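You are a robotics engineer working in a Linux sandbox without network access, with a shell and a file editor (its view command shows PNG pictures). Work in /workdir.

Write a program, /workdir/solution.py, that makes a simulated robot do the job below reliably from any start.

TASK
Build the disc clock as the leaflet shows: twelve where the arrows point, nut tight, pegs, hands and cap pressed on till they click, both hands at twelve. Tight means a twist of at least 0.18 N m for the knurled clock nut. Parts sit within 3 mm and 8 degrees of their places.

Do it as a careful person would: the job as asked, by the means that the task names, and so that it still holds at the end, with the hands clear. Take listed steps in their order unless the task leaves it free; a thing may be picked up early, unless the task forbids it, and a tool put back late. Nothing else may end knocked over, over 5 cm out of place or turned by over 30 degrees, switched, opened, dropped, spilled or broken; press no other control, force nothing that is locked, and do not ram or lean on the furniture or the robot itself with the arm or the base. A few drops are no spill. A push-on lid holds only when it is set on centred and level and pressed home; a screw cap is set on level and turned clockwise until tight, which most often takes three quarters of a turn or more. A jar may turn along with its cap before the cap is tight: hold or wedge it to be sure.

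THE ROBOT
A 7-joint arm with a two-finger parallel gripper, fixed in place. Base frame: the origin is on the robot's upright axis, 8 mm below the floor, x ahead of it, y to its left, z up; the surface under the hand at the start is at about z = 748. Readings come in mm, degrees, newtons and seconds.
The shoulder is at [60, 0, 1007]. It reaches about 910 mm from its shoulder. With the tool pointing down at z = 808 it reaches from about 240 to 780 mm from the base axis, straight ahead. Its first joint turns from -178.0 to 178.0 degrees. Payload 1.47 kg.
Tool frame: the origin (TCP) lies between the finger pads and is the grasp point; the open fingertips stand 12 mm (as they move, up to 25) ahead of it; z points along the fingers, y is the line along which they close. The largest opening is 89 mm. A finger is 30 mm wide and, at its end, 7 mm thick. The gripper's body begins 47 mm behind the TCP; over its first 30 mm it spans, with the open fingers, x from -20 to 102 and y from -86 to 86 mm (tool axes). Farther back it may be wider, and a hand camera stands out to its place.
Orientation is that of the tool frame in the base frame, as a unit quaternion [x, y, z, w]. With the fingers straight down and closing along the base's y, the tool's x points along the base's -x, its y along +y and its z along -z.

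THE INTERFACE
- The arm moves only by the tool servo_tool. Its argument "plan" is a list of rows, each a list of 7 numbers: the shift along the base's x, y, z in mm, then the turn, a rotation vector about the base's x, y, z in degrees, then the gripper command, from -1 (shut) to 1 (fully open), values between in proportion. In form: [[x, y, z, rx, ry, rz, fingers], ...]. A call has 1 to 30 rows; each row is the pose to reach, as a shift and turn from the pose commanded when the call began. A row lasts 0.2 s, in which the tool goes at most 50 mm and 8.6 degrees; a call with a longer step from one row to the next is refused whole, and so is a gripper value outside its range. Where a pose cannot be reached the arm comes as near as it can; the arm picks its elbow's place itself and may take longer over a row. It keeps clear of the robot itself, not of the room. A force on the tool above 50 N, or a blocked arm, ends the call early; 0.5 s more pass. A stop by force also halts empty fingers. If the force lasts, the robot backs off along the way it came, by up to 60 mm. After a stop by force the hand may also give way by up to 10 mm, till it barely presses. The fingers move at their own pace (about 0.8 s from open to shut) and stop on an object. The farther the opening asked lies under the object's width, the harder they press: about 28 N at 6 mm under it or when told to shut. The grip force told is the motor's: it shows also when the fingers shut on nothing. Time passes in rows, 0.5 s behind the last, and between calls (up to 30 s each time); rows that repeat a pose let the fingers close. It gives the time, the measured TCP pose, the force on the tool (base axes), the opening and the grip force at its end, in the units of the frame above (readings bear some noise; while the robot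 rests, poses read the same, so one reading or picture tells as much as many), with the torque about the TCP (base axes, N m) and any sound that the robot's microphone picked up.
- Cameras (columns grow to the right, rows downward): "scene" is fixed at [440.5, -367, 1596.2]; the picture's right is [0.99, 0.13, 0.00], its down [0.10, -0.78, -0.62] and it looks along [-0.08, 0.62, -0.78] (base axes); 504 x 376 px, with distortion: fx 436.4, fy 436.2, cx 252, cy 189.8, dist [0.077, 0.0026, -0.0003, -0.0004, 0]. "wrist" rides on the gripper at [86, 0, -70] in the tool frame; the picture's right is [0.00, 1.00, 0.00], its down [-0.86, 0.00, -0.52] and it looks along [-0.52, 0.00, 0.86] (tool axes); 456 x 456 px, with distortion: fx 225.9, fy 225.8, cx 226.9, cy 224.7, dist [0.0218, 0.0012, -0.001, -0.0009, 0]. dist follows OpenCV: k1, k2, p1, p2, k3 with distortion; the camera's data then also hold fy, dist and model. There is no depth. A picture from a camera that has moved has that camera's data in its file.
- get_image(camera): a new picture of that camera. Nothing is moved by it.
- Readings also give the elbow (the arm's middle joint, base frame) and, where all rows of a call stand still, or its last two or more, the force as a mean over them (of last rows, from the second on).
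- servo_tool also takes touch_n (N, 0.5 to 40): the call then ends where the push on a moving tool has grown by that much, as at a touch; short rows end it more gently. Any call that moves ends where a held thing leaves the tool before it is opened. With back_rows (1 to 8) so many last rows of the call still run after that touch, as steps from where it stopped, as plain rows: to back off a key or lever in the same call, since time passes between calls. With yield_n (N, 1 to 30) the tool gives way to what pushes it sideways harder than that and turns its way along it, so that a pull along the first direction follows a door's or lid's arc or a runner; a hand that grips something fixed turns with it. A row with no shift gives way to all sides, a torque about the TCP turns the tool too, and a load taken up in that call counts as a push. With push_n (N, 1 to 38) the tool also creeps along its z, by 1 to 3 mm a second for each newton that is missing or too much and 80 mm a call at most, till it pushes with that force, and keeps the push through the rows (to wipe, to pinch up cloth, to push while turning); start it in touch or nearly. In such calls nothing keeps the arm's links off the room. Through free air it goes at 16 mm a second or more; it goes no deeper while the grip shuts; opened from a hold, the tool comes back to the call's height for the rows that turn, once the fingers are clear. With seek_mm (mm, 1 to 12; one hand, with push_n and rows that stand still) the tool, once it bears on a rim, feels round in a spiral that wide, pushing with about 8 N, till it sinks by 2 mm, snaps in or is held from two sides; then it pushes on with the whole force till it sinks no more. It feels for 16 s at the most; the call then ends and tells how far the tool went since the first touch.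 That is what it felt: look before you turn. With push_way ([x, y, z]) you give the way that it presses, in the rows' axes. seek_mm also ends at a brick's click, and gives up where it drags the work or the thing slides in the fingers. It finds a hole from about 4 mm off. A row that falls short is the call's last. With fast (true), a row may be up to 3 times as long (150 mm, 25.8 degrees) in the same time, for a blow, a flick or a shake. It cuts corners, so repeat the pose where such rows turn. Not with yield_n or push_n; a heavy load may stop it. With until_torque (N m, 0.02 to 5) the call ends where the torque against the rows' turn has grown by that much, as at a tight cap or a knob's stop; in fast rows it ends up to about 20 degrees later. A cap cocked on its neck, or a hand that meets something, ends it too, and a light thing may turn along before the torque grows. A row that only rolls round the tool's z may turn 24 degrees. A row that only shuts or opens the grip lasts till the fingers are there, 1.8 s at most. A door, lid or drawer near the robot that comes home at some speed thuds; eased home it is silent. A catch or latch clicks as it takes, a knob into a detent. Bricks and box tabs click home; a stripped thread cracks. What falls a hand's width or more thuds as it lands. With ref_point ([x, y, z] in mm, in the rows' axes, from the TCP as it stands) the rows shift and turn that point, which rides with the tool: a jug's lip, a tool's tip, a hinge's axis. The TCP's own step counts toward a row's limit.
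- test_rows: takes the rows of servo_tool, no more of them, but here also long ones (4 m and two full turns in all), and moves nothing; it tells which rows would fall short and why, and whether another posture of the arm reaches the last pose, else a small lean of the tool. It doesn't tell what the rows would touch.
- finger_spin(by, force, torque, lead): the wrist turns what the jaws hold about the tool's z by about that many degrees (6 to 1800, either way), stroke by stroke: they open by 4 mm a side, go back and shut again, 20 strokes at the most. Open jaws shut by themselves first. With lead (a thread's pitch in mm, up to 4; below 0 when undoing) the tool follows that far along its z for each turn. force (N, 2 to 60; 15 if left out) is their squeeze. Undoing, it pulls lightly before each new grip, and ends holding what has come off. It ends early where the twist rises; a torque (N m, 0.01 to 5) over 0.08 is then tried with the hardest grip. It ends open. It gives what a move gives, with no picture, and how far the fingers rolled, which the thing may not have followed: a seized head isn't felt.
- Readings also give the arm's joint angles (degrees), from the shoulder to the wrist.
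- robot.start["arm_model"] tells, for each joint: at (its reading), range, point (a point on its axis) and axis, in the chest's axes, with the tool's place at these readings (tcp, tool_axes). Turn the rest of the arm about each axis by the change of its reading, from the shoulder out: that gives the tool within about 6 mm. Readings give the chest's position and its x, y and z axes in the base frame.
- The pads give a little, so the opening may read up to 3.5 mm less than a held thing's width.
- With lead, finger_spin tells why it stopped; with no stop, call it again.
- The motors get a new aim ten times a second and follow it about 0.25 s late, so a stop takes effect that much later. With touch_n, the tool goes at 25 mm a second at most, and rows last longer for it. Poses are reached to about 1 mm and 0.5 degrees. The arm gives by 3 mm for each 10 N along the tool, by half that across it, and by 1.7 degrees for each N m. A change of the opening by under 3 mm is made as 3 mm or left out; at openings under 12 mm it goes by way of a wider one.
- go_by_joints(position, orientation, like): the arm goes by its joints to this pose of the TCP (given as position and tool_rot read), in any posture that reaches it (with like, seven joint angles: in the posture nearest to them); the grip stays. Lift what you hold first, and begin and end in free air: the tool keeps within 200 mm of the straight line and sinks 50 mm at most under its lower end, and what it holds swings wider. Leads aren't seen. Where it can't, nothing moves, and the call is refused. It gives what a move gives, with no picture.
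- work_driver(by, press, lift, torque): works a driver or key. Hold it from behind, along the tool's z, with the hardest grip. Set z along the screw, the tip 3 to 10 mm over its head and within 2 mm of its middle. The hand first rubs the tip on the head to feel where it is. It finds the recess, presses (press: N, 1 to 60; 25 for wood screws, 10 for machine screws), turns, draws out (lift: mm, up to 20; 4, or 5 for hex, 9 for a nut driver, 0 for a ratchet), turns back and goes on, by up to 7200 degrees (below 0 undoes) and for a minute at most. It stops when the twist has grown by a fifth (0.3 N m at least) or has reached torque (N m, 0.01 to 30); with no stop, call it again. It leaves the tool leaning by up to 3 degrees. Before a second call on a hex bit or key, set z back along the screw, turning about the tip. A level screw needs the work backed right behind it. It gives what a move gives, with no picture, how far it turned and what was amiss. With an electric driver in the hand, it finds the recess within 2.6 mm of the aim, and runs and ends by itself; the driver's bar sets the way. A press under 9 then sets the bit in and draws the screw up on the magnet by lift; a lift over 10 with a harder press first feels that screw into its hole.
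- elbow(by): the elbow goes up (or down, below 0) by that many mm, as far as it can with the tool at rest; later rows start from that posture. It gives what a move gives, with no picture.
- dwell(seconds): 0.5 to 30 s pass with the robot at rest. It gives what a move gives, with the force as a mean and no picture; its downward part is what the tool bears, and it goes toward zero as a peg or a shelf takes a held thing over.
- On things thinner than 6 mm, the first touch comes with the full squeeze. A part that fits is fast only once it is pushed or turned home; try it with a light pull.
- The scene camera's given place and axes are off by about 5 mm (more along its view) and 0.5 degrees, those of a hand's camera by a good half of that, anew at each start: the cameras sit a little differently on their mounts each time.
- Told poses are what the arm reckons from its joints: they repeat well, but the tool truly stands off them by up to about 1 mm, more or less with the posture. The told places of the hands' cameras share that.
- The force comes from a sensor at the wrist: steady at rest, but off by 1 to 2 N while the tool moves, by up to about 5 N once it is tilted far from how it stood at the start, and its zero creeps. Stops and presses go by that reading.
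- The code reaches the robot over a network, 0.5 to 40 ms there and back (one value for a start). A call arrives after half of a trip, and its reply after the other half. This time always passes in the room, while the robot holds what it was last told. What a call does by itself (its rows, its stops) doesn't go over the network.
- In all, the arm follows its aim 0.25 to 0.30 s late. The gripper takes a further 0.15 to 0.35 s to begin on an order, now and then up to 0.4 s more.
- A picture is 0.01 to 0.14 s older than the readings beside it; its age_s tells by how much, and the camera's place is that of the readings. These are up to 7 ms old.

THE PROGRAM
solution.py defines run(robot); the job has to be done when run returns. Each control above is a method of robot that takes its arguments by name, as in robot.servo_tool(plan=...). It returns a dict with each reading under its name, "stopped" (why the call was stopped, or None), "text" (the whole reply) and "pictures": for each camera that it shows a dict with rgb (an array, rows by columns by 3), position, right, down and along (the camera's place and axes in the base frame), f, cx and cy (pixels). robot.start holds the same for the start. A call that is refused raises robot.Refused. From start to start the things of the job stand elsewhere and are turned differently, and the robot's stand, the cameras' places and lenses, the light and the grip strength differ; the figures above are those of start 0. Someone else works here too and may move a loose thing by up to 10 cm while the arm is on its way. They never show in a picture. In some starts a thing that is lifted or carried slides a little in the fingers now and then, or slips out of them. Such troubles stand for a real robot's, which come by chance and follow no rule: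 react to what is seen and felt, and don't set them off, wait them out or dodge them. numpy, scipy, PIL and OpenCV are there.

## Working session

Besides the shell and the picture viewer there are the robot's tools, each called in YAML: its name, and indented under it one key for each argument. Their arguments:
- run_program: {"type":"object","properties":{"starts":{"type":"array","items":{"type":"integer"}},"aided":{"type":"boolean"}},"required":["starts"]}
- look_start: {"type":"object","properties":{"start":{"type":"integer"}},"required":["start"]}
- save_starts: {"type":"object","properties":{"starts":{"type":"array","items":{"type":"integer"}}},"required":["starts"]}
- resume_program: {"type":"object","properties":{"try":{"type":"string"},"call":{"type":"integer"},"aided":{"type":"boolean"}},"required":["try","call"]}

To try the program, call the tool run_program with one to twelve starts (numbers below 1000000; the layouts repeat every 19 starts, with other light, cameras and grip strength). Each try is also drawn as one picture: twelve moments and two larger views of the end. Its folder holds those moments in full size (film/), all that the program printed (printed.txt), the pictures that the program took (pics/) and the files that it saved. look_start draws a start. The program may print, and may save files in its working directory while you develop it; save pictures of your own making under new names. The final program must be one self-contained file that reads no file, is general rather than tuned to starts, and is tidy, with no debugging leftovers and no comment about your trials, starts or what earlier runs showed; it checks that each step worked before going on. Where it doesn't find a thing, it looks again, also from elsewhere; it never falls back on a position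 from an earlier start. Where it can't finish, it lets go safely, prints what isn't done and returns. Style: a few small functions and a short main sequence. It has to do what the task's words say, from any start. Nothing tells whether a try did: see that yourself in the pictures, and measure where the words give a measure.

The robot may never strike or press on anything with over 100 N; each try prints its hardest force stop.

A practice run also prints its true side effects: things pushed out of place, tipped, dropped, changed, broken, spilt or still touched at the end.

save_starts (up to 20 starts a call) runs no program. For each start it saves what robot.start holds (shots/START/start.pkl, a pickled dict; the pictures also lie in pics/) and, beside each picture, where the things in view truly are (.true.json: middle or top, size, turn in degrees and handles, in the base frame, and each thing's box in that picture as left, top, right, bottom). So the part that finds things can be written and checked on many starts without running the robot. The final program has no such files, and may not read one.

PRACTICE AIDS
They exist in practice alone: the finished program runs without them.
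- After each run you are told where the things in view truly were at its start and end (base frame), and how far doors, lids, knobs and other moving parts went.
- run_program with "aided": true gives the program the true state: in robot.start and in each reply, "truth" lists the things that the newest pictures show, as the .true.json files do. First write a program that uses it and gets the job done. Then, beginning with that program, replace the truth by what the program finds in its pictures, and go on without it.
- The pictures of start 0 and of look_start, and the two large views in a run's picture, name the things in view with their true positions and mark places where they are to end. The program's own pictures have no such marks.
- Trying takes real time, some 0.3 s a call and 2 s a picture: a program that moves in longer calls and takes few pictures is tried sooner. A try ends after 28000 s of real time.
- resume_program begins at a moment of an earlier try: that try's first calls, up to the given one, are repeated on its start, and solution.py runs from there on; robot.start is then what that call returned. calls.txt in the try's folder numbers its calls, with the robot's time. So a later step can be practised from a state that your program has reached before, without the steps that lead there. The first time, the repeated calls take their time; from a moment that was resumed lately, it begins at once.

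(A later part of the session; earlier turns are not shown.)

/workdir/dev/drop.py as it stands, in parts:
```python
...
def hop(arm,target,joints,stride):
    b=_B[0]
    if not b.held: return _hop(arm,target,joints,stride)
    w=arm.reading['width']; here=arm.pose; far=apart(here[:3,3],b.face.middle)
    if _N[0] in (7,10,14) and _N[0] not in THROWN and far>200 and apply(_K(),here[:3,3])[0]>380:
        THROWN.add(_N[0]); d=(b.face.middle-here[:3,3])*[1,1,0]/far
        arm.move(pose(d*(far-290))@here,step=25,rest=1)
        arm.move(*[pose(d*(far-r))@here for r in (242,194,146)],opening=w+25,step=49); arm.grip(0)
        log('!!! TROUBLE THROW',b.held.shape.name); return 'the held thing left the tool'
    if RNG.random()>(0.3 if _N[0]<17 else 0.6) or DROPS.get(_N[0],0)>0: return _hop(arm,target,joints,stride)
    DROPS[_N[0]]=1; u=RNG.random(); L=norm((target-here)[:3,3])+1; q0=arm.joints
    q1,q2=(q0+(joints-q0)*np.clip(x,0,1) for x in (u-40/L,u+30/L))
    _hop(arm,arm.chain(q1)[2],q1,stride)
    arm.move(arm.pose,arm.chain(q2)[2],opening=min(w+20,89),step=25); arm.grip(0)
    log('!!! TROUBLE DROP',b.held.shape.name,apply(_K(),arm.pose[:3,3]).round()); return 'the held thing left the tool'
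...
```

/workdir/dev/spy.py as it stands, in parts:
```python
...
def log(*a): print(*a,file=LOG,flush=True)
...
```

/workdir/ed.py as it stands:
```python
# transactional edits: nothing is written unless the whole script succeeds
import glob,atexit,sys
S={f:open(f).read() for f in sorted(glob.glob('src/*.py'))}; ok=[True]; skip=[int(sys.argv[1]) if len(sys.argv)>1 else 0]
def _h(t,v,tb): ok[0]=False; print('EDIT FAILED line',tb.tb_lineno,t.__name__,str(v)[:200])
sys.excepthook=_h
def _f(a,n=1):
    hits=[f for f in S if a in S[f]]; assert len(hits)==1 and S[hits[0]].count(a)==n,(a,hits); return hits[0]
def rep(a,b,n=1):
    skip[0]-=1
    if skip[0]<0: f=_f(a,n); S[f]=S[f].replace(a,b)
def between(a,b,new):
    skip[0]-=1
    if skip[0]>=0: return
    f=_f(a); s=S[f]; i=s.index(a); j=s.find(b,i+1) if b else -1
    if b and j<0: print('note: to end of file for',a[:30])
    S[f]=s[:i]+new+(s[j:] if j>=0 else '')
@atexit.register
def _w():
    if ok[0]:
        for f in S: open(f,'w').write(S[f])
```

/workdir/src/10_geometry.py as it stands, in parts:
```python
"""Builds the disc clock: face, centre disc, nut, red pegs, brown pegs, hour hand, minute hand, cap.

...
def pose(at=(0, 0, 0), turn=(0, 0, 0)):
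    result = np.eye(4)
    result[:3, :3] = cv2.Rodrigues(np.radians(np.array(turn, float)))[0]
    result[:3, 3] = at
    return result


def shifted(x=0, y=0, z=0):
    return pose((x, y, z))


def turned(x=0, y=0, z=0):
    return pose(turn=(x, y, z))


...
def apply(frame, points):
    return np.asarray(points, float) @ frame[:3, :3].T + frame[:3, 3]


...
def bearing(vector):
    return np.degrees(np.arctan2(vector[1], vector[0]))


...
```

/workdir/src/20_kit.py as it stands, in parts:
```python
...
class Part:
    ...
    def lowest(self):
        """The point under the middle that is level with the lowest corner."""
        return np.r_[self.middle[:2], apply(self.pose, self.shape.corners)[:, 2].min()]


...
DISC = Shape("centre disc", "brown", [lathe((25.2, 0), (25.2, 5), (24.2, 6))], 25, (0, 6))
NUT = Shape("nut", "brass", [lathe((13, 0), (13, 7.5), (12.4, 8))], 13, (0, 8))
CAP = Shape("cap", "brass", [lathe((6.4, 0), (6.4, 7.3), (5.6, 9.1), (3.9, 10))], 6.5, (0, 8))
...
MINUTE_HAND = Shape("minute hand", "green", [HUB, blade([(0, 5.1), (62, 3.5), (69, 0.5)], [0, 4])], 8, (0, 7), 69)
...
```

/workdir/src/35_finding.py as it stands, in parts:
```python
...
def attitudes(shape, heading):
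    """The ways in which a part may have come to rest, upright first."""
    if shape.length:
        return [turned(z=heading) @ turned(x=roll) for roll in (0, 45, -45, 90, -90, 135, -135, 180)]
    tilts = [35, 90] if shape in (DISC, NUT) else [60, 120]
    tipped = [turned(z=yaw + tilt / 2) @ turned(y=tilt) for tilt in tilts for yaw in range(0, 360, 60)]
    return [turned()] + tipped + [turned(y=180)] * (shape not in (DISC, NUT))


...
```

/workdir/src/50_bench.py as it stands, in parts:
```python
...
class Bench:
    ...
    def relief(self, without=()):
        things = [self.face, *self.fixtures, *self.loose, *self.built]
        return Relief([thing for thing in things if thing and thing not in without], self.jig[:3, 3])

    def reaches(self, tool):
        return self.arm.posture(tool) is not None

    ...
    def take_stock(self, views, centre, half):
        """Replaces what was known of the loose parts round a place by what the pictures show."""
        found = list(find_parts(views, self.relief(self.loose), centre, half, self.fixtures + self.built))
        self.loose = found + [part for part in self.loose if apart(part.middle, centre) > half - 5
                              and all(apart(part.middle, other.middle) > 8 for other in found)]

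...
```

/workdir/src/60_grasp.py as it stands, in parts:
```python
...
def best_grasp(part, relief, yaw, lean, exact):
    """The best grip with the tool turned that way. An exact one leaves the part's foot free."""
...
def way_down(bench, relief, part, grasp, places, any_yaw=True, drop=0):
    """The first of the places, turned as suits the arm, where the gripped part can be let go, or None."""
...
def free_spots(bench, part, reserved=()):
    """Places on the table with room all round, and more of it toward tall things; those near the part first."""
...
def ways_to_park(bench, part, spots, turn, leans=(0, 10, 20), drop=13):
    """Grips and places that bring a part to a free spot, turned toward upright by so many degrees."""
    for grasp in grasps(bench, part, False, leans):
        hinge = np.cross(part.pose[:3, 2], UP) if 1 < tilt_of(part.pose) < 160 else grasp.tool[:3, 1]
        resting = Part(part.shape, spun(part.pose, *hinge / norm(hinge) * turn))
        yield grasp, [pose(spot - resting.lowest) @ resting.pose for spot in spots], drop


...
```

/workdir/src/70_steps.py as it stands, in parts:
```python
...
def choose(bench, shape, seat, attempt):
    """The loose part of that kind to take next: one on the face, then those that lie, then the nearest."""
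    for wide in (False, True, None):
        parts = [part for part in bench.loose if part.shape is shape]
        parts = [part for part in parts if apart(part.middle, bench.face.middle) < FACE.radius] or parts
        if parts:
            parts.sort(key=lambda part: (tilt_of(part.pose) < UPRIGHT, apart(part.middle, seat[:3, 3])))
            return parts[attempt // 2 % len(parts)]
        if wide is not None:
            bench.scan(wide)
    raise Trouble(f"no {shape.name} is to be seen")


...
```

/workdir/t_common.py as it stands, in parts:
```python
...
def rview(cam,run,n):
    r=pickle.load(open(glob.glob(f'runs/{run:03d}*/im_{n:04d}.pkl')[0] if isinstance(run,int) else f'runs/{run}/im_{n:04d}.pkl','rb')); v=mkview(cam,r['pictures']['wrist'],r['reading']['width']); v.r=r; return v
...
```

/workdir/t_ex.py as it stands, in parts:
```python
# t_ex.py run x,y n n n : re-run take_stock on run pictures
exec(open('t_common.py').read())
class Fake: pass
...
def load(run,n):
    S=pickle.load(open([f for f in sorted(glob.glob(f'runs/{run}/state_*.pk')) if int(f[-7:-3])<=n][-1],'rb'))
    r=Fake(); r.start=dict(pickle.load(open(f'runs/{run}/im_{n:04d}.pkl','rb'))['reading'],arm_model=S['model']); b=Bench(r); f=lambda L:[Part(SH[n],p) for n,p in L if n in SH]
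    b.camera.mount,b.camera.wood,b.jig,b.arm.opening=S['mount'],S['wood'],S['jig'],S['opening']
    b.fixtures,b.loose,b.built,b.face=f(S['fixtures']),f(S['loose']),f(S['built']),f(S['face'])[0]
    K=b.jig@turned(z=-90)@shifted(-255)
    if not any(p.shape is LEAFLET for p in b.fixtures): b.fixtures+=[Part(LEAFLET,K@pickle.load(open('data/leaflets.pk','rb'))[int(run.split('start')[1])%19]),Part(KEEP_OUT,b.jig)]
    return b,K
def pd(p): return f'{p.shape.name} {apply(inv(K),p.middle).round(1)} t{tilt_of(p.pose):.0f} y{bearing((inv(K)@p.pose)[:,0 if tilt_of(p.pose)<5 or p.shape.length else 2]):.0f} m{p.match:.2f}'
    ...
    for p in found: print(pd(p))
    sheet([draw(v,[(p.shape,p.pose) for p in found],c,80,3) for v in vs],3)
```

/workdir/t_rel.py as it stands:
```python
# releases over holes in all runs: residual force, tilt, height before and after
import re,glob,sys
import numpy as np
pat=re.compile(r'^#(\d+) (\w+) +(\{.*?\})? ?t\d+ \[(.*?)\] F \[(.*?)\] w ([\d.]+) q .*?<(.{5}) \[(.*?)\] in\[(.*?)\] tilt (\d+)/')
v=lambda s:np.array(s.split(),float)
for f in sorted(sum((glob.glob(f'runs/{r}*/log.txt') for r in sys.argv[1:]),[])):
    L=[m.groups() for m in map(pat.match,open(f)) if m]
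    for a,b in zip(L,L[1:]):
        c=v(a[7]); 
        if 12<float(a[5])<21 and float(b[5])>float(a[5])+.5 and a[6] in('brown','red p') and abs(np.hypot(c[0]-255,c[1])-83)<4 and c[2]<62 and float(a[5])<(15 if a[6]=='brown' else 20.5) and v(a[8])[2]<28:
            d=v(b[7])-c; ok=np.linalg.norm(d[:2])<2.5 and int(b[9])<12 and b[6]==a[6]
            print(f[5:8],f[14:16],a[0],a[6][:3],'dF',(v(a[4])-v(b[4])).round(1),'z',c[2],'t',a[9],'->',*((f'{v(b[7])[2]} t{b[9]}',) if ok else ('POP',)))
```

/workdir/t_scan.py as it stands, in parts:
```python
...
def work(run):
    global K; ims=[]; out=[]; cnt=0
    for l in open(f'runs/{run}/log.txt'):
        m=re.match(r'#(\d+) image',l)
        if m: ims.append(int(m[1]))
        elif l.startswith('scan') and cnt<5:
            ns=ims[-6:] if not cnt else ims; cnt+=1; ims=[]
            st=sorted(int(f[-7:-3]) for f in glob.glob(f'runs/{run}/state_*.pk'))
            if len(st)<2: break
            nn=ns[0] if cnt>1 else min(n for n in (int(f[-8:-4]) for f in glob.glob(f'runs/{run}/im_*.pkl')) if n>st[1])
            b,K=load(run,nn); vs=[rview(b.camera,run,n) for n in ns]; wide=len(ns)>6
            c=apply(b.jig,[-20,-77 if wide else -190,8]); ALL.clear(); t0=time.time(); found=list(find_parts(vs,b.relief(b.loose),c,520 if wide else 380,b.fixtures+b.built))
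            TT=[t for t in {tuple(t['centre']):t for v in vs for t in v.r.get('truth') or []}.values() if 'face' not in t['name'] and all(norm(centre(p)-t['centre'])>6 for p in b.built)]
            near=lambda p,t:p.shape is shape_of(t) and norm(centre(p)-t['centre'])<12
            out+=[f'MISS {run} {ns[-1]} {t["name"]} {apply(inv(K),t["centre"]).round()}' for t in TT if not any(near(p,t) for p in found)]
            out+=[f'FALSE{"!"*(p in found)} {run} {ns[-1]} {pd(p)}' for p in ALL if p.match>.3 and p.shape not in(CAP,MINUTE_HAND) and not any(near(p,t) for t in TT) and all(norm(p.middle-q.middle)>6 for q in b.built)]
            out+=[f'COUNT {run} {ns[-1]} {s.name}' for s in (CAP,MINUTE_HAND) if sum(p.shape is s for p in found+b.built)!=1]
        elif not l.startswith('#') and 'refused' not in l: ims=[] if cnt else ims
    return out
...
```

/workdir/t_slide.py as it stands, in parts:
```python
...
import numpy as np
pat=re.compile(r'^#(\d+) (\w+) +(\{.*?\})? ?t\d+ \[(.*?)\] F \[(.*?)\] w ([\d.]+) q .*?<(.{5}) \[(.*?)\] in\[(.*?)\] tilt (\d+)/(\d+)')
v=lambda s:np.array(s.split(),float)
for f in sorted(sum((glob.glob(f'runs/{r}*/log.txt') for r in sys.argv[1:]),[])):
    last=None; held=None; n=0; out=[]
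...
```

```bash
cd /workdir; ./T 040 | sed 's/!!! TROUBLE /!/g; s/ ![a-z ]* slipped out#/#/g; s/brown peg/B/g; s/red peg/R/g; s/  */ /g; s/is to be seen/seen/g; s/\. / /g' | cut -c1-2200; python t_rel.py 040 | awk '{print $0}' | sed 's/.*dF \[ *[^ ]* *[^ ]* *\([^ ]*\) *\].*-> /\1:/; s/:5.*//' | sort | uniq -c | tr '\n' ' ' | sed 's/  */ /g'
```

```text
## 040_start82: survey mount_face !DROP R [644 -81 90.]#61 cen0@105 nut0@147 red12@209 red3@285 red6@325 !THROW R#341 red9@424 bro1@468 !DROP B [361 -88 101.]#486 bro2@557 !THROW B#573 !DROP B [275 -32 124.]#646 bro11@774 !B cannot be taken where it lies#801 !DROP B [278 -88 199.]#851 !B is not where it was#956 bro4@1116 !B cannot be taken where it lies#1144 !DROP B [442 -63 72.]#1170 !B did not stay in line with its seat#1270 bro10@1373 !B cannot be taken where it lies#1400 bro5@1455 !B cannot be taken where it lies#1558 !B cannot be taken where it lies#1674 !B cannot be taken where it lies#1765 !B cannot be taken where it lies#1856 !GIVEN UP the B cannot be taken where it lies bro7@1856 !B cannot be taken where it lies#1882 !B cannot be taken where it lies#1921 !B cannot be taken where it lies#2012 !B cannot be taken where it lies#2105 !GIVEN UP the B cannot be taken where it lies bro8@2105 !B cannot be taken where it lies#2131 !B cannot be taken where it lies#2158 !B cannot be taken where it lies#2184 !B cannot be taken where it lies#2210 !GIVEN UP the B cannot be taken where it lies hou0@2210 !DROP hour hand [630 49 72.]#2232 min0@2315 cap0@2364 !DROP cap [293 34 117.]#2387#2426 END call 2586 cpu 545 real 4932 
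## 040_start84: survey mount_face cen0@98 nut0@140 red12@202 red3@247 !DROP R [476 24 72.]#263 red6@359 !THROW R#375 !DROP R [138 -1 107.]#430 red9@544 !R cannot be taken where it lies#555 !R cannot be taken where it lies#563 !R cannot be taken where it lies#571 !R cannot be taken where it lies#579 !GIVEN UP the R cannot be taken where it lies bro1@579 !DROP B [259 41 126.]#601 bro2@657 !THROW B#674 !DROP B [124 60 96.]#709 bro11@881 !DROP B [274 -87 142.]#902 !B cannot be taken where it lies#947 bro4@1010 !B cannot be taken where it lies#1039 !B cannot be taken where it lies#1047 !DROP B [341 -43 96.]#1062 !B cannot be taken where it lies#1138 !GIVEN UP the B cannot be taken where it lies bro10@1138 !B cannot be taken where it lies#1144 !B cannot be taken where it lies#1186 bro5@1319 !B cannot be taken where it lies#1327 !B cannot be taken where it lies#1369 !THROW B#1452 bro7@1499 !B cannot be taken where it lies#1510 !B cannot be taken where it lies#1516 !B cannot be taken where it lies#1522 !B cannot be taken where it lies#1528 !GIVEN UP the B cannot be taken where it lies bro8@1528 !B cannot be taken where it lies#1555 !B cannot be taken where it lies#1598 hou0@1750 min0@1803 !DROP minute hand [502 67 82.]#1826 cap0@1911 !DROP cap [364 56 97.]#1932 !cap is not where it was#2024 END call 2209 cpu 298 real 3599 
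## 040_start90: survey mount_face cen0@72 !DROP centre disc [297 41 116.]#93 nut0@154 !DROP nut [316 30 109.]#175 red12@252 red3@314 !fingers missed the R#328 !R is not where it was#336 red6@435 !THROW R#452 !DROP R [621 -53 70.]#479 red9@583 !DROP R [370 56 264.]#603 !no R seen#693 !no R seen#836 !no R seen#979 !GIVEN UP no R seen bro1@979 !DROP B [362 -23 130.]#997 bro2@1070 !THROW B#1092 bro11@1196 bro4@1262 !DROP B [262 -48 101.]#1308 bro10@1379 bro5@1424 !THROW B#1441 !DROP B [294 -74 99.]#1492 bro7@1615 bro8@1666 !no B seen#1744 !no B seen#1834 !no B seen#1977 !no B seen#2120 !GIVEN UP no B seen hou0@2120 !DROP hour hand [601 65 61.]#2141#2217 min0@2356 !DROP minute hand [332 41 119.]#2382 !minute hand did not stay in line with its seat#2489 !minute hand does not go on#2586 cap0@2643 !DROP cap [441 76 74.]#2664 END call 2733 cpu 354 real 4212 
## 040_start91: survey mount_face cen0@70 !DROP centre disc [268 15 122.]#95 nut0@148 !DROP nut [278 13 121.]#169 red12@244 !DROP R [396 1 90.]#258 !R cannot be set upright#391 red3@448 red6@486 !THROW R#502 !DROP R [309 -89 103.]#531 !R cannot be taken where it lies#623 !R cannot be taken where it lies#649 !GIVEN UP the R cannot be taken where it lies red9@649 !R cannot be taken where it lies#675 bro1@743 bro2@829 !THROW B#846 !B is not where it was#866 bro11@971 !DROP B [547 -23 57.]#987 bro4@1083 bro10@1122 bro5@1164 !THROW B#1181 !DROP B [271 -93 171.]#1231 bro7@1340 !no B seen#1417 !B is not where it was#1437 !no B seen#1577 !no B seen#1718 !GIVEN UP no B seen bro8@1718 !no B seen#1794 !no B seen#1870 !no B seen#1946 !no B seen#2022 !GIVEN UP no B seen hou0@2022 !DROP hour hand [660 -52 77.]#2045 !hour hand cannot be set upright#2173 !hour hand is not where it was#2230 min0@2263 !DROP minute hand [263 6 126.]#2290 cap0@2361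 !cap did not click#2410 END call 2440 cpu 324 real 4428 
 1 0.2 5 0.5 4 0.6 3 0.7 3 0.8 5 0.9 4 1. 1 1.1 5 1.2 1 1.4:49.0 t1 1 1.5 1 1.7 
```

```bash
cd /workdir && cat > t_drop.py <<'E'
# t_drop.py run: after each trouble, the loose things that are truly at new places (from truth in later pictures)
exec(open('t_common.py').read())
import re
for d in sorted(glob.glob(f'runs/{sys.argv[1]}*')):
    S=pickle.load(open(sorted(glob.glob(d+'/state_*.pk'))[1],'rb')); K=inv(S['jig']@turned(z=-90)@shifted(-255)); seen=[]; out=[]; first=True
    for l in open(d+'/log.txt'):
        m=re.match(r'#(\d+) image',l)
        if m:
            r=pickle.load(open(f'{d}/im_{int(m[1]):04d}.pkl','rb'))
            for t in r['truth']:
                c=apply(K,t['centre'])
                if all(norm(c-o)>6 for o in seen) and r['reading']['width']>80:
                    seen.append(c)
                    if not first and c[2]<30 and any(k in t['name'] for k in('peg','hand','cap','nut','disc')): out.append(f"{t['name'].split()[1][:3]}({c[0]:.0f},{c[1]:.0f},{c[2]:.0f})t{t['tilt']}@{m[1]}")
        elif 'DROP' in l or 'THROW' in l: out.append('\n  '+l[12:].strip()); first=False
        elif l.startswith('let go') and not first:
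            c=np.array(re.search(r'\[(.*?)\]',l)[1].split(),float)
            if c[2]<30: out.append(f'put({c[0]:.0f},{c[1]:.0f},{c[2]:.0f})')
    print(d,*out)
E
python t_drop.py 040 | cut -c1-330
```

```text
runs/040_start82 
  DROP red peg [644. -81.  90.] red(542,-37,22)t180@65 
  THROW red peg red(270,174,11)t90@345 
  DROP brown peg [361. -88. 101.] bro(313,-303,-685)t90@489 
  THROW brown peg bro(362,-387,-683)t180@577 put(672,-97,6) bro(670,-99,8)t90@608 
  DROP brown peg [275. -32. 124.] put(660,-102,7) 
  DROP brown peg [278. -88. 199.] put(671,-53,7) 
  DROP brown peg [442. -63.  72.] 
  DROP hour hand [630.  49.  72.] put(655,2,12) 
  DROP cap [293.  34. 117.] put(104,118,7)
runs/040_start84 
  DROP red peg [476.  24.  72.] red(426,17,11)t90@266 put(111,90,10) red(113,87,11)t90@301 
  THROW red peg red(571,21,11)t90@379 put(115,113,10) red(112,116,11)t90@416 
  DROP red peg [138.  -1. 107.] red(126,190,10)t180@434 
  DROP brown peg [259.  41. 126.] bro(211,-106,8)t90@606 
  THROW brown peg bro(428,49,-732)t90@677 
  DROP brown peg [124.  60.  96.] put(121,95,7) bro(121,92,8)t90@823 
  DROP brown peg [274. -87. 142.] bro(278,-99,8)t90@907 
  DROP brown peg [341. -43.  96.] bro(365,-68,8)t90@1066 
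  THROW brown peg bro(423,-111,22)t180@1456 put(655,-60,13) blu(651,-39,4)t0@1780 
  DROP minute hand [502.  67.  82.] put(654,-62,6) 
  DROP cap [364.  56.  97.] put(658,-52,6) put(659,-103,6) put(655,-36,14) put(661,-60,7) put(652,-106,6)
runs/040_start90 
  DROP centre disc [297.  41. 116.] cen(368,64,4)t0@96 red(369,113,11)t90@96 
  DROP nut [316.  30. 109.] clo(383,46,5)t0@178 red(667,53,10)t180@332 
  THROW red peg red(519,-59,23)t90@455 
  DROP red peg [621. -53.  70.] red(516,-42,23)t90@482 
  DROP red peg [370.  56. 264.] red(885,225,11)t90@606 
  DROP brown peg [362. -23. 130.] bro(494,-185,8)t90@1000 
  THROW brown peg bro(816,-740,-730)t180@1096 put(660,-62,7) bro(654,-62,8)t90@1129 
  DROP brown peg [262. -48. 101.] 
  THROW brown peg bro(457,-69,20)t90@1445 
  DROP brown peg [294. -74.  99.] 
  DROP hour hand [601.  65.  61.] blu(547,80,13)t117@2146 put(656,-59,9) blu(670,-46,7)t90@2186 put(666,-108,12) blu(668,-88,4)t0@2204 blu(454,32,12)t91@2220 put(658,-57,8) blu(678,-64,4)t0@2314 
  DROP minute hand [332.  41. 119.] put(115,111,4) put(656,-59,4) put(118,107,14) put(656,-60,6) put(114,111,4) 
  DROP cap [441.  76.  74.]
runs/040_start91 
  DROP centre disc [268.  15. 122.] 
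  DROP nut [278.  13. 121.] 
  DROP red peg [396.   1.  90.] red(382,-25,10)t90@261 put(121,111,10) red(128,112,10)t90@299 put(119,104,10) red(120,102,10)t90@365 
  THROW red peg red(470,-34,21)t180@506 
  DROP red peg [309. -89. 103.] red(265,-84,10)t90@536 put(666,-93,7) bro(663,-94,7)t90@770 
  THROW brown peg bro(283,-305,-690)t90@849 
  DROP brown peg [547. -23.  57.] bro(567,14,7)t90@991 put(663,-89,7) 
  THROW brown peg 
  DROP brown peg [271. -93. 171.] bro(104,118,-733)t90@1235 
  DROP hour hand [660. -52.  77.] blu(690,10,2)t175@2049 put(655,-109,4) blu(670,-100,2)t176@2089 put(655,-38,4) blu(671,-25,2)t176@2110 put(655,-110,4) put(656,-41,4) put(655,-110,4) put(655,-28,4) blu(669,-15,2)t176@2204 blu(655,-116,3)t0@2226 
  DROP minute hand [263.   6. 126.]
```

```bash
cd /workdir && for s in 82 84 91; do echo "## $s"; grep -v '^#' runs/040_start$s/log.txt | grep -B1 'cannot be taken' | grep examined | sed 's/examined //; s/<true.*im/im/' | awk '{k=int($3/8) $4; print}' | sed 's/\[ */[/; s/  */ /g' | awk '{k=sprintf("%d_%d",substr($3,2)/10,$4/10); if(!(k in S)){S[k]=1; print}}'; done; grep -v '^#' runs/040_start91/log.txt | sed -n '/red peg., 12/,/red peg., 3/p' | cut -c1-130 | head -22;  grep -v '^#' runs/040_start91/log.txt | sed -n '/cap., 0/,$p' | cut -c1-130 | grep -v check_clock | head -20
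```

```text
## 82
brown peg [258. -100.7 7. ] t180 y-175 m0.59 im 801
## 84
red peg [125.5 191.5 6.8] t180 y155 m0.92 im 555
brown peg [280.1 -99.4 6.9] t90 y-21 m0.68 im 947
brown peg [279.7 -99.3 6.7] t90 y-12 m0.73 im 1047
## 91
red peg [263.2 -86.1 9.9] t90 y-131 m0.86 im 623
=== mount [('red peg', 12)] call 244 cpu 32 real 743
examined red peg [425.1 -25.2  17.6] t0 y-175 m0.94 <true[ 0.2  0.3 -0.3] t0> im 250
picked sc1.16 o12 lean0 w19.5 at [-0.2  0.  20.5] <true[ 0.2  0.3 -0.3] t0>
!!! TROUBLE DROP red peg [396.   1.  90.]
!!! TROUBLE the red peg slipped out call 258
scan 15 
examined red peg [380.3 -25.2  10. ] t90 y-173 m0.88 <true[-0.6 -0.  -0.1] t90> im 278
picked sc1.29 o12 lean0 w20.0 at [ 1.3  0.  21.5] <true[-0.5 -0.  -0.1] t90>
let go red peg [121.2 111.4  10. ] t90 y117 m1.00 <true[ 3.   2.2 -0.2] t90>
examined red peg [127.6 113.4   9.8] t147 y-106 m0.55 <true[ 0.4 -2.6 -2.1] t90> im 305
picked sc1.09 o12 lean4 w21.3 at [-9.4 -0.  18.5] <true[ 0.5 -2.6 -2.1] t90>
let go red peg [226.1 -31.9  57.4] t90 y4 m1.00 <true[-3.1 -4.3 -2.6] t180>
examined red peg [220.  -36.8  52.1] t180 y179 m0.95 <true[0.6 0.5 0.2] t180> im 326
picked sc1.20 o12 lean0 w19.5 at [-8.5  0.  18.6] <true[0.5 0.6 0.2] t180>
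let go red peg [280.4 -28.   55.6] t90 y141 m1.00 <true[-0.4 -0.6 -0.7] t90>
examined red peg [279.6 -28.5  55.2] t90 y141 m0.90 <true[ 0.3 -0.2 -0.4] t90> im 348
picked sc1.42 o12 lean0 w19.5 at [-0.2  0.  21.4] <true[ 0.2 -0.3 -0.4] t90>
let go red peg [119.4 103.8   9.9] t90 y111 m1.00 <true[-0.4  0.1 -0.1] t90>
examined red peg [119.1 102.9   9.2] t149 y133 m0.52 <true[-0.1 -0.4 -1.5] t90> im 370
picked sc1.27 o12 lean4 w22.1 at [-8.4  0.  16.8] <true[-0.9 -1.1 -1.5] t90>
let go red peg [207.8 -49.   55.7] t90 y163 m1.00 <true[-0.3  0.9 -1.9] t43>
examined red peg [208.8 -47.5  56.1] t45 y114 m0.87 <true[ 0.4  0.2 -0.5] t43> im 391
=== mount [('cap', 0)] call 2361 cpu 322 real 4184
 fit inspect_spindle nut [-0.5  0.5  0. ]  m0.54
 best_fit cap [254.6  -0.1  85.6] t0 y87 m0.07
on spindle None
examined cap [491.5  63.8  10. ] t0 y97 m0.83 <-> im 2375
picked sc0.93 o12 lean0 w12.7 at [-10.3   0.   22.4] <->
 fit insert cap [-0.1 -0.7 -0. ]  m0.90
 slide (10,)  [255.5   1.   76.9] <->
let go cap [254.6  -0.4  81. ] t1 y119 m1.00 <->
 fit inspect_spindle nut [ 0.2 -0.5 -0.3]  m0.51
 best_fit cap [254.6  -0.4  81.2] t0 y91 m0.69
on spindle cap [254.6  -0.4  81.2] t0 y91 m0.69
 press 22  [-0.2  0.   0.2] <blue  [254.2  20.2  64.8] in[20.4 -5.9 47.1] tilt 0/0>
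!!! TROUBLE the cap did not click call 2410
 fit inspect_spindle nut [0.3 0.8 0.8]  m0.50
 best_fit cap [255.    0.4  81.6] t0 y91 m0.70
on spindle cap [255.    0.4  81.6] t0 y91 m0.70
 press 28 CLICK [-0.4 -0.9 -1.3] <blue  [255.3  21.1  64.8] in[20.6 -5.  45.7] tilt 0/0>
END call 2440 cpu 324 real 4428
```

```bash
cd /workdir && python t_ex.py 040_start91 119,103 366 368 370
```

```text
Traceback (most recent call last):
  File "/workdir/t_ex.py", line 15, in <module>
    run=sys.argv[1]; ns=list(map(int,sys.argv[3:])); b,K=load(run,ns[0]); c=apply(K,[*map(float,sys.argv[2].split(',')),8]); c[2]=b.relief(b.loose).under(c)+6
                                                         ~~~~^^^^^^^^^^^
  File "/workdir/t_ex.py", line 7, in load
    r=Fake(); r.start=dict(pickle.load(open(f'runs/{run}/im_{n:04d}.pkl','rb'))['reading'],arm_model=S['model']); b=Bench(r); f=lambda L:[Part(SH[n],p) for n,p in L if n in SH]
                                       ~~~~^^^^^^^^^^^^^^^^^^^^^^^^^^^^^^^^^^^
FileNotFoundError: [Errno 2] No such file or directory: 'runs/040_start91/im_0366.pkl'
```

View /workdir/v/a.png

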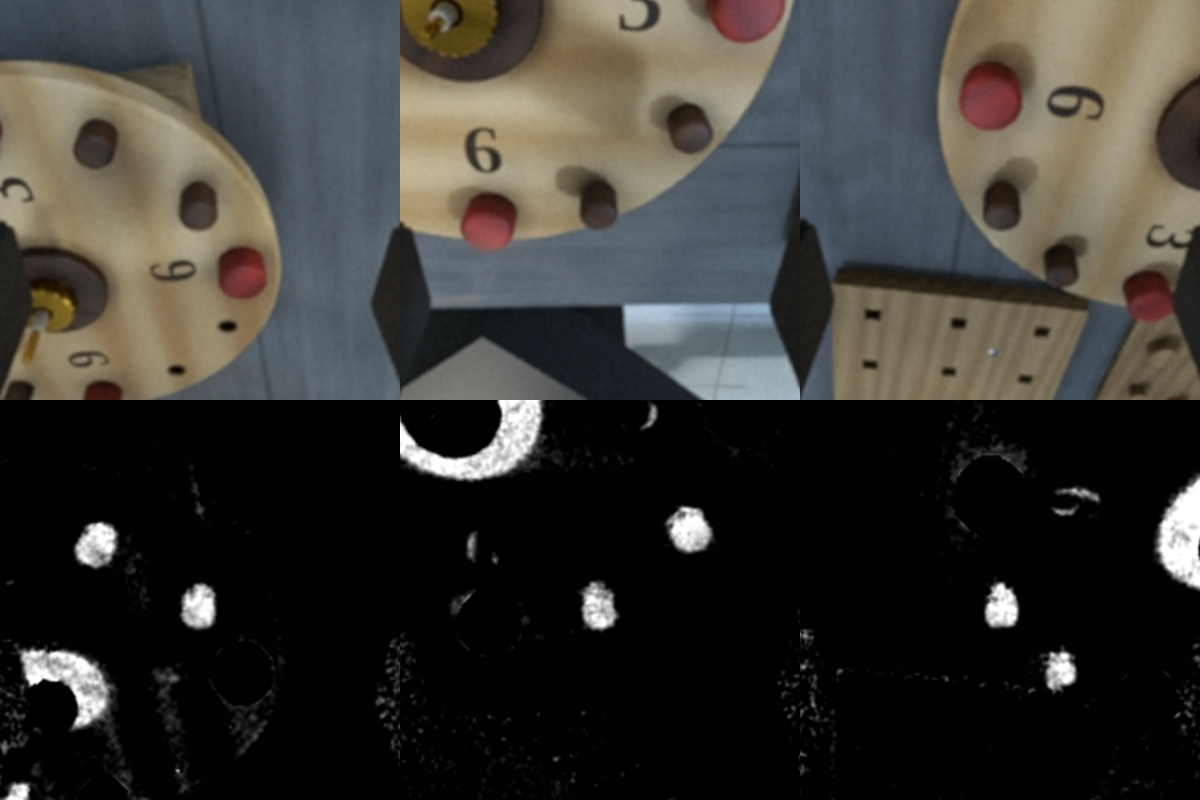

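```bash
cd /workdir && sed -i "s/run=sys.argv\[1\]; ns=list(map(int,sys.argv\[3:\]));/run=sys.argv[1]; ns=list(map(int,sys.argv[3:])); ns=ns if len(ns)>1 else [n for n in sorted(int(f[-8:-4]) for f in glob.glob(f'runs\/{run}\/im_*.pkl')) if n<=ns[0]][-3:];/; s/c,80,3) for v in vs/c,50,3) for v in vs/" t_ex.py && python t_ex.py 040_start91 119,103 370
```

```text
red peg [119.1 102.9   9.2] t149 y133 m0.52
```

View /workdir/v/a.png

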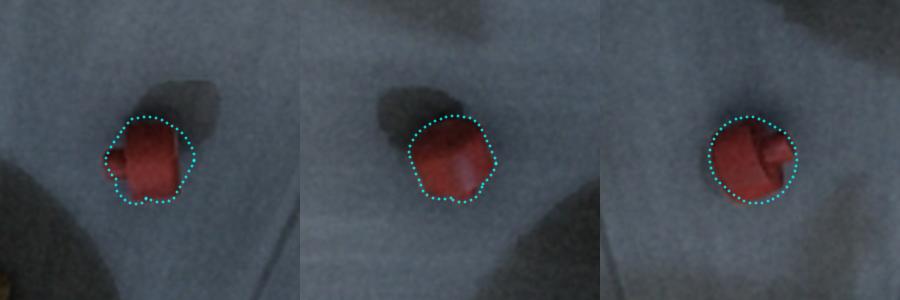

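```bash
cd /workdir && cat > /tmp/e1.py <<'E'
from ed import *
rep('''    tilts = [35, 90] if shape in (DISC, NUT) else [60, 120]
    tipped = [turned(z=yaw + tilt / 2) @ turned(y=tilt) for tilt in tilts for yaw in range(0, 360, 60)]
''','''    rings = [(35, 60), (90, 60)] if shape in (DISC, NUT) else [(50, 60), (90, 36), (130, 60)]
    tipped = [turned(z=yaw + tilt / 2) @ turned(y=tilt) for tilt, pitch in rings for yaw in range(0, 360, pitch)]
''')
E
PYTHONPATH=. python /tmp/e1.py; python t_ex.py 040_start91 119,103 370;  python t_ex.py 040_start91 127,113 305; python - <<'E'
import re,glob,numpy as np
n=0
for f in sorted(glob.glob('/workdir/runs/039*/log.txt')+glob.glob('/workdir/runs/040*/log.txt')):
    for l in open(f):
        m=re.match(r'examined (.*?) \[(.*?)\] t(\d+) y\S+ m(\S+) <true\[(.*?)\] t(\d+)> im (\d+)',l)
        if m:
            n+=1; e=np.linalg.norm(np.array(m[5].split(),float)); dt=abs(int(m[3])-int(m[6]))
            if e>2 or 6<dt<174 or dt>6 and 'peg' in m[1]: print(f[14:25],l.strip()[9:])
print(n)
E
grep -v '^#' runs/040_start91/log.txt | sed -n '/hour hand., 0/,/minute hand., 0/p' | grep -v 'inspect_sp\|best_fit\|on spindle' | cut -c1-110 | sed 's/hour hand//; s/  */ /g'
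```

```text
red peg [119.  103.4   9.6] t90 y112 m0.89
red peg [127.5 114.3  10.1] t90 y116 m0.89
039_start65 red peg [475.7 -25.6  17.7] t180 y179 m0.79 <true[-0.4  0.8 -5.6] t0> im 192
040_start84 nut [435.4  54.   17.1] t0 y-172 m0.77 <true[ 0.1 -0.7  1.9] t0> im 152
040_start84 red peg [254.4  82.6  58.1] t0 y-41 m0.90 <true[ 1.4 -0.5  1.4] t0> im 236
040_start84 red peg [570.6  23.6  10.1] t90 y-79 m0.71 <true[ 1.1 -4.8  0.9] t90> im 395
040_start84 brown peg [287.4  52.2  57.2] t0 y49 m0.81 <true[ 0.9 -1.3  1.3] t0> im 630
040_start84 brown peg [183.2  42.2  58. ] t0 y153 m0.73 <true[ 1.  -0.9  1.5] t1> im 1309
040_start90 hour hand [529.9  69.9  15.2] t126 y33 m0.67 <true[ 1.  -0.4 -0.3] t117> im 2170
040_start91 red peg [127.6 113.4   9.8] t147 y-106 m0.55 <true[ 0.4 -2.6 -2.1] t90> im 305
040_start91 red peg [119.1 102.9   9.2] t149 y133 m0.52 <true[-0.1 -0.4 -1.5] t90> im 370
547
=== mount [('', 0)] call 2022 cpu 303 real 3600
examined [534.7 77.1 14.7] t53 y87 m0.90 <true[-0.5 0.6 -0.4] t54> im 2035
picked sc1.61 o12 lean0 w3.9 at [-32.3 0.2 18.1] <true[ 0.7 0.5 -0.4] t90>
!!! TROUBLE DROP [660. -52. 77.]
!!! TROUBLE the slipped out call 2045
scan 3 
examined [693.4 -11. 3.9] t176 y98 m0.81 <true[-0.6 1.4 -0.8] t175> im 2073
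picked sc1.69 o8 lean0 w12.0 at [-18.1 -0. 21.4] <true[-0.2 -1.7 0.2] t177>
let go [ 655.1 -109.1 3.9] t176 y28 m1.00 <true[-2.3 -0.5 -0.7] t176>
examined [ 653. -110.7 3.8] t176 y29 m0.77 <true[ 0. 0.7 -0.7] t176> im 2097
picked sc1.91 o12 lean0 w16.1 at [-12.8 0. 21.5] <true[ 0.1 0.6 -0.7] t176>
let go [654.8 -38.4 4. ] t176 y39 m1.00 <true[ 0.7 0.7 -0.9] t176>
examined [655. -38.3 3.9] t176 y38 m0.71 <true[ 0.2 0.9 -0.6] t176> im 2114
picked sc1.93 o12 lean0 w16.1 at [-13.1 -0. 21.4] <true[0.3 0.7 0.4] t176>
let go [ 655.2 -109.7 4. ] t175 y29 m1.00 <true[ 0.8 0.8 -0.7] t176>
examined [ 655.8 -109.6 3.6] t176 y28 m0.72 <true[ 0. 0.9 -0.5] t176> im 2135
picked sc1.91 o12 lean0 w16.1 at [-13.2 0. 21.7] <true[ 0. -0.1 0.5] t176>
let go [655.8 -40.7 3.8] t176 y38 m1.00 <true[ 0.3 0.2 -0.7] t176>
examined [656. -40.5 4. ] t175 y37 m0.76 <true[-0.1 0.3 -0.8] t176> im 2152
picked sc1.93 o12 lean0 w16.1 at [-12. 0. 21.5] <true[-0.8 1.3 -0.8] t176>
let go [ 655.2 -109.5 4. ] t175 y28 m1.00 <true[-0.3 2. -0.8] t176>
examined [ 655.6 -109.4 3.7] t176 y31 m0.78 <true[-0.1 0.8 -0.5] t176> im 2173
!!! TROUBLE the cannot be set upright call 2173
examined [ 655.6 -109.4 3.8] t175 y31 m0.74 <true[-0.1 0.7 -0.6] t176> im 2191
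picked sc1.90 o12 lean0 w16.1 at [-13.4 0. 21.5] <true[-0. 0.5 -0.6] t176>
let go [654.6 -28.5 4. ] t176 y41 m1.00 <true[-0.3 0.4 -0.8] t176>
examined [653.9 -29.3 4.1] t176 y41 m0.81 <true[ 0.5 1.1 -0.8] t176> im 2208
picked sc-0.10 o8 lean36 w16.1 at [11.6 0. 24.3] <true[-0. 0.6 0.2] t175>
let go [ 657.3 -105.1 44.2] t63 y81 m1.00 <true[ -3.4 -19.3 -24. ] t0>
!!! TROUBLE the is not where it was call 2230
examined [ 652.1 -136.1 3.7] t0 y79 m0.88 <true[-0.5 1.1 -0.9] t0> im 2244
picked sc0.99 o12 lean0 w16.1 at [ 0.1 0. 22.5] <true[-0.9 1.2 -0.9] t0>
 fit insert [-0. 0.1 -0. ] [0. 0. 1.4] m0.73
 slide (10,) CLICK [255.9 0.6 61.1] <true[-0.6 1.2 0. ] t0>
let go [255.4 -0.6 64.8] t0 y89 m1.00 <true[-0.6 1.2 0. ] t0>
=== mount [('minute hand', 0)] call 2263 cpu 318 real 3977
```

```bash
cd /workdir && cat > /tmp/a.py <<'E'
exec(open('t_ex.py').read())
run='040_start91'; b,K=load(run,2173); ns=[n for n in sorted(int(f[-8:-4]) for f in glob.glob(f'runs/{run}/im_*.pkl')) if n<=2173][-3:]
b.loose=[p for p in b.loose if p.shape in (MINUTE_HAND,CAP)]
b.take_stock([rview(b.camera,run,n) for n in ns],apply(K,[655,-109,4]),45); p=b.loose[0]; print(pd(p),p.lowest[2]-b.jig[2,3])
rel=b.relief([p]); spots=free_spots(b,p)
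for dz in (0,-.5):
  p.pose=shifted(z=dz)@p.pose
  for lean in (15,20,28,36):
    for turn,s in product((0,180),(1,-1)):
        g=best_grasp(p,rel,bearing(p.pose[:,0])+turn,s*lean,False); print(lean*s,turn,round(g.score,2),b.reaches(shifted(z=40)@g.tool),end=' | ')
    print([ (lambda w: w is not None and apply(inv(K),w[:3,3]).round().tolist())(way_down(b,rel,p,g,pl,drop=d)) for g,pl,d in ways_to_park(b,p,spots,112,(lean,),25)])
E
python /tmp/a.py; grep -v '^#' runs/040_start90/log.txt | sed -n '/hour hand., 0/,/cap., 0/p' | grep -v 'inspect_sp\|best_fit\|on spindle None' | cut -c1-110 | sed 's/[a-z]* hand//; s/  */ /g'
```

```text
hour hand [ 655.6 -109.4    3.7] t175 y31 m0.77 -0.38995881408175137
15 0 0.56 True | -15 0 0.55 True | 15 180 0.56 False | -15 180 0.55 False | [False, False]
20 0 0.41 True | -20 0 -inf True | 20 180 0.42 False | -20 180 0.43 False | [False]
28 0 0.17 True | -28 0 -inf True | 28 180 -inf False | -28 180 0.21 False | [False]
36 0 -0.03 True | -36 0 -inf True | 36 180 -inf False | -36 180 -0.24 False | [False]
15 0 0.49 True | -15 0 0.48 True | 15 180 0.5 False | -15 180 0.49 False | [False, False]
20 0 0.35 True | -20 0 -inf True | 20 180 0.36 False | -20 180 0.37 False | [False]
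28 0 0.1 True | -28 0 -inf True | 28 180 -inf False | -28 180 0.12 False | [False]
36 0 -0.26 True | -36 0 -inf True | 36 180 -inf False | -36 180 -0.31 False | [False]
=== mount [('', 0)] call 2120 cpu 320 real 3284
examined [536.6 58.7 13.6] t38 y87 m0.83 <true[0.5 0.3 0.1] t38> im 2133
picked sc0.63 o12 lean0 w4.0 at [-51. 0.2 18. ] <true[ 1.1 -0.4 5.1] t89>
!!! TROUBLE DROP [601. 65. 61.]
!!! TROUBLE the slipped out call 2141
scan 3 
examined [529.9 69.9 15.2] t126 y33 m0.67 <true[ 1. -0.4 -0.3] t117> im 2170
picked sc0.07 o5 lean10 w7.1 at [-13.9 0.2 26.1] <true[-0.2 0.4 -0.3] t94>
let go [655.6 -59.4 9. ] t126 y43 m1.00 <true[ 0.4 0.5 -0.1] t90>
examined [655.1 -58.8 8.2] t90 y42 m0.85 <true[0.7 0. 0.3] t90> im 2190
picked sc1.95 o12 lean0 w7.1 at [-13.9 -0. 17.4] <true[-0.1 0.7 0.3] t90>
let go [ 665.6 -108.2 12. ] t50 y78 m1.00 <true[ 4.6 -0.3 -3. ] t72>
examined [ 663.5 -107.9 3.4] t0 y78 m0.82 <true[0.1 1. 0.1] t0> im 2208
picked sc0.93 o12 lean0 w16.1 at [ 0.3 0. 23.1] <true[-0.1 1. 0.1] t0>
!!! TROUBLE the slipped out call 2217
scan 3 
examined [458. 12.1 8.2] t90 y102 m0.85 <true[-0.5 0.7 0.1] t91> im 2295
picked sc1.78 o12 lean0 w6.8 at [-15.6 0. 23.4] <true[-0.4 0.8 0.1] t91>
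let go [658.4 -56.8 8.5] t50 y-14 m1.00 <true[ 1.4 0.9 -3.5] t46>
examined [658.6 -61.6 3.5] t0 y-7 m0.88 <true[ 0.3 -0.2 0. ] t0> im 2319
picked sc0.99 o12 lean0 w16.1 at [ 1.1 0. 22.6] <true[ 0.2 -0.5 0. ] t0>
 fit insert [ 0. 0.4 -0. ] [ 0. 0. -0.9] m0.69
 slide (10,) [255.4 -0.2 62.2] <true[0.1 0.7 0.1] t2>
let go [255.1 -1.1 66.4] t0 y88 m1.00 <true[ 0.1 0.7 -1.9] t6>
on spindle [255. -0.5 67.5] t7 y87 m0.71
 press 13 CLICK [ 0. -0.3 1. ] <blue [255.9 19.1 65.5] in[20.4 -0.3 30.1] tilt 0/0>
=== mount [('', 0)] call 2356 cpu 338 real 3591
examined [573.8 59. 17.3] t0 y90 m0.79 <-> im 2371
picked sc1.00 o12 lean0 w16.1 at [ 0.5 0. 22.4] <->
!!! TROUBLE DROP [332. 41. 119.]
!!! TROUBLE the slipped out call 2382
scan 2 
examined [339.5 86.7 3.9] t174 y35 m0.75 <-> im 2409
picked sc1.42 o12 lean0 w16.1 at [-12.7 0. 21.3] <->
let go [115. 111. 4.1] t174 y105 m1.00 <->
examined [114.9 110.8 3.8] t176 y104 m0.78 <-> im 2432
picked sc1.44 o12 lean0 w16.1 at [-12.3 0. 21.6] <->
let go [656. -59.4 4. ] t176 y44 m1.00 <->
examined [655.9 -59.4 4. ] t0 y44 m0.61 <-> im 2462
picked sc1.01 o12 lean0 w16.1 at [-0. -0. 22.5] <->
 fit insert [-0. 0.1 -0. ] m0.74
 slide (10,) [254.7 -0.9 70.9] <->
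let go [254.9 -0.8 76.1] t0 y88 m1.00 <->
on spindle [254.7 -0.7 74.9] t175 y88 m0.70
!!! TROUBLE the did not stay in line with its seat call 2489
on spindle [254.9 -0.9 74.9] t175 y88 m0.71
picked sc0.72 o12 lean28 w8.7 at [-35. -0. 35.4] <->
let go [118.4 106.6 14.2] t73 y-171 m1.00 <->
examined [103.3 107.3 3.9] t10 y-174 m0.78 <-> im 2518
picked sc1.17 o12 lean0 w16.1 at [-0. -0.1 21.4] <->
let go [655.5 -59.8 6.5] t0 y26 m1.00 <->
examined [654.2 -59.5 3.6] t0 y26 m0.72 <-> im 2546
picked sc1.01 o12 lean0 w16.1 at [-0. -0. 22.4] <->
 fit insert [-0. 0.7 -0. ] m0.54
 slide (10,) [254.8 -0.5 76.5] <->
 slide (10,) [255.7 0.8 79.9] <->
 slide (10,) [255.2 0.3 76.3] <->
 slide (10,) [254.8 -0.3 76. ] <->
 slide (10,) [254.9 0.1 75.6] <->
!!! TROUBLE the does not go on call 2586
let go [114.5 110.7 3.8] t0 y98 m1.00 <->
examined [114.1 110.8 3.6] t0 y97 m0.84 <-> im 2610
picked sc1.01 o12 lean0 w16.1 at [-0.7 -0. 22.9] <->
 fit insert [-0. -0.4 -0. ] [ 0. 0. -0.6] m0.68
 slide (10,) [254.6 -0.8 73.4] <->
let go [254.8 -0.9 77.5] t0 y88 m1.00 <->
on spindle [254.7 -0.8 73.9] t6 y85 m0.68
 press 13 CLICK [ 0.1 -0.1 -0.2] <blue [255.9 19.1 65.5] in[20.4 -0.1 36.6] tilt 0/0>
=== mount [('cap', 0)] call 2643 cpu 348 real 4051
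```

```bash
cd /workdir && for f in runs/03[4-9]*/log.txt runs/040*/log.txt; do grep -v '^#' $f | sed -n '/hour hand., 0/,$p' | grep '^===\|slide\|press\|on spindle [a-z]* *[a-z]* *\[' | sed "s/=== mount \[('\(...\).*/| \1/; s/ slide ([0-9,]*) *\(CLICK\)* *\[.* \([0-9.]\+\) *\] <.*/s\2\1/; s/ press \([0-9]*\) \(CLICK\)*.*/p\1\2/; s/on spindle.* \([0-9.]\+\) *\] \(t[0-9]*\).*/on\1\2/; s/CLICK/C/" | tr '\n' ' ' | sed "s/^./${f:5:11} &/; s/$/\n/"; done | cut -c1-220; ./P 040_start90 2562 2574
```

```text
034_start41 | hou s62.6 on67.6t7 p19C | min s70.7 on74.3t7 p10C | cap s77.3 on81.3t3 p19C 
034_start44 | hou 
036_start13 | hou s62.3 on67.5t7 p10C | min s70.7 on73.7t7 p13C | cap s77. on81.6t2 p22 on81.3t3 p28C 
036_start14 | hou 
036_start16 | hou s61.8C | min s78.7 s69.1 on73.9t6 on73.8t6 s71.3 on74.1t5 p13C | cap s76.8 on81.6t2 p16C 
038_start11 | hou s62.4 on67.7t7 on67.7t7 s63.2 on67.5t8 p13C | min s79.7 s79. s67.8C | cap s76.2C 
038_start18 | hou s62.4 on67.2t8 p22C | min s69.8 on73.8t6 p22C | cap s77. on81.3t0 p22 on81.3t0 p25C 
039_start57 | hou s62.5 on67.2t8 p22C | min s70.1 on73.7t6 p19C | cap s77.1 on81.4t0 p13C 
039_start64 | hou s66.6 s62.1 on67.6t8 p16C | min s68.6C | cap s77.4 on81.3t0 p16C 
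039_start67 | hou s62.3 on67.4t7 p16C | min s72.2 on73.8t6 p16C | cap s77.2 on81.2t0 p22C 
039_start71 | hou 
039_start72 | hou s62.4 on67.8t7 p16C | min s70.5 on73.7t6 p22C | cap s77.6 on81.6t0 p16C 
040_start82 | hou  slide (10,)  [255.6   0.4  62.7]  on67.6t9 p13C | min  slide (10,)  [255.8  -0.8  71.5]  on73.9t6 p13C | cap  slide (10,)  [255.7   1.   77.3]  on81.6t0 p16C 
040_start84 | hou s60.9C | min s69.3 on73.7t7 p19C | cap s77.5 on81.3t0 p22C 
040_start90 | hou s62.2 on67.5t7 p13C | min s70.9 on74.9t175 on74.9t175 s76.5 s79.9 s76.3 s76. s75.6 s73.4 on73.9t6 p13C | cap s76.8 on81.5t0 p22C 
040_start91 | hou s61.1C | min s78.4 s74.3 on73.8t6 p19C | cap s76.9 on81.2t0 p22 on81.6t0 p28C 
#2562 {6} [255.1 0 112.1] F [0.5 1.1 1.5] w 16.1 <[255.9 19.1 65.5] t0/0> 
#2563 {13, t3} [255.3 0.1 106.3] F [1 0.7 1.6] w 16.1 <[255.9 19.1 65.5] t0/0> TOUCH6
#2564 {7, p10y} [254.7 -0.6 102.4] F [0.8 -0.9 9.2] w 16.1 <[255.9 19.1 65.5] t0/0> 
#2565 {7, p1y} [254.8 -0.6 102.3] F [0.8 1.8 1.1] w 16.1 <[255.9 19.1 65.5] t0/0> 
 slide (10,) [254.8 -0.5 76.5] <->
#2566 {2} [254.9 -0.7 106.6] F [0.9 1.3 1.2] w 16.1 <[255.9 19.1 65.5] t0/0> 
#2567 {4} [255.9 -0.1 106.5] F [0.3 1.1 1.6] w 16.1 <[255.9 19.1 65.5] t0/0> 
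#2568 {9, t3} [255.9 -0.1 106.5] F [0.2 0.7 1.7] w 16.1 <[255.9 19.1 65.5] t0/0> TOUCH3
#2569 {7, p10y} [255.6 0.6 105.8] F [1 -0.1 9.7] w 16.1 <[255.9 19.1 65.5] t0/0> 
#2570 {7, p1y} [255 -0.5 104.5] F [0.5 1.7 1.3] w 16.1 <[255.9 19.1 65.5] t0/0> 
 slide (10,) [255.7 0.8 79.9] <->
#2571 {2} [255.1 -0.5 108.7] F [1.3 0.8 1.3] w 16.1 <[255.9 19.1 65.5] t0/0> 
#2572 {4} [255.1 -0.6 108.6] F [0.9 0.8 1.6] w 16.1 <[255.9 19.1 65.5] t0/0> 
#2573 {11, t3} [255 -0.8 104.8] F [1 1.7 0.9] w 16.1 <[255.9 19.1 65.5] t0/0> TOUCH5
#2574 {7, p10y} [255.1 0 102.2] F [1.6 -0.1 10] w 16.1 <[256.5 19.9 65.5] t0/1> sed: -e expression #1, char 18: unknown option to 's'
sed: -e expression #1, char 18: unknown option to 's'
```

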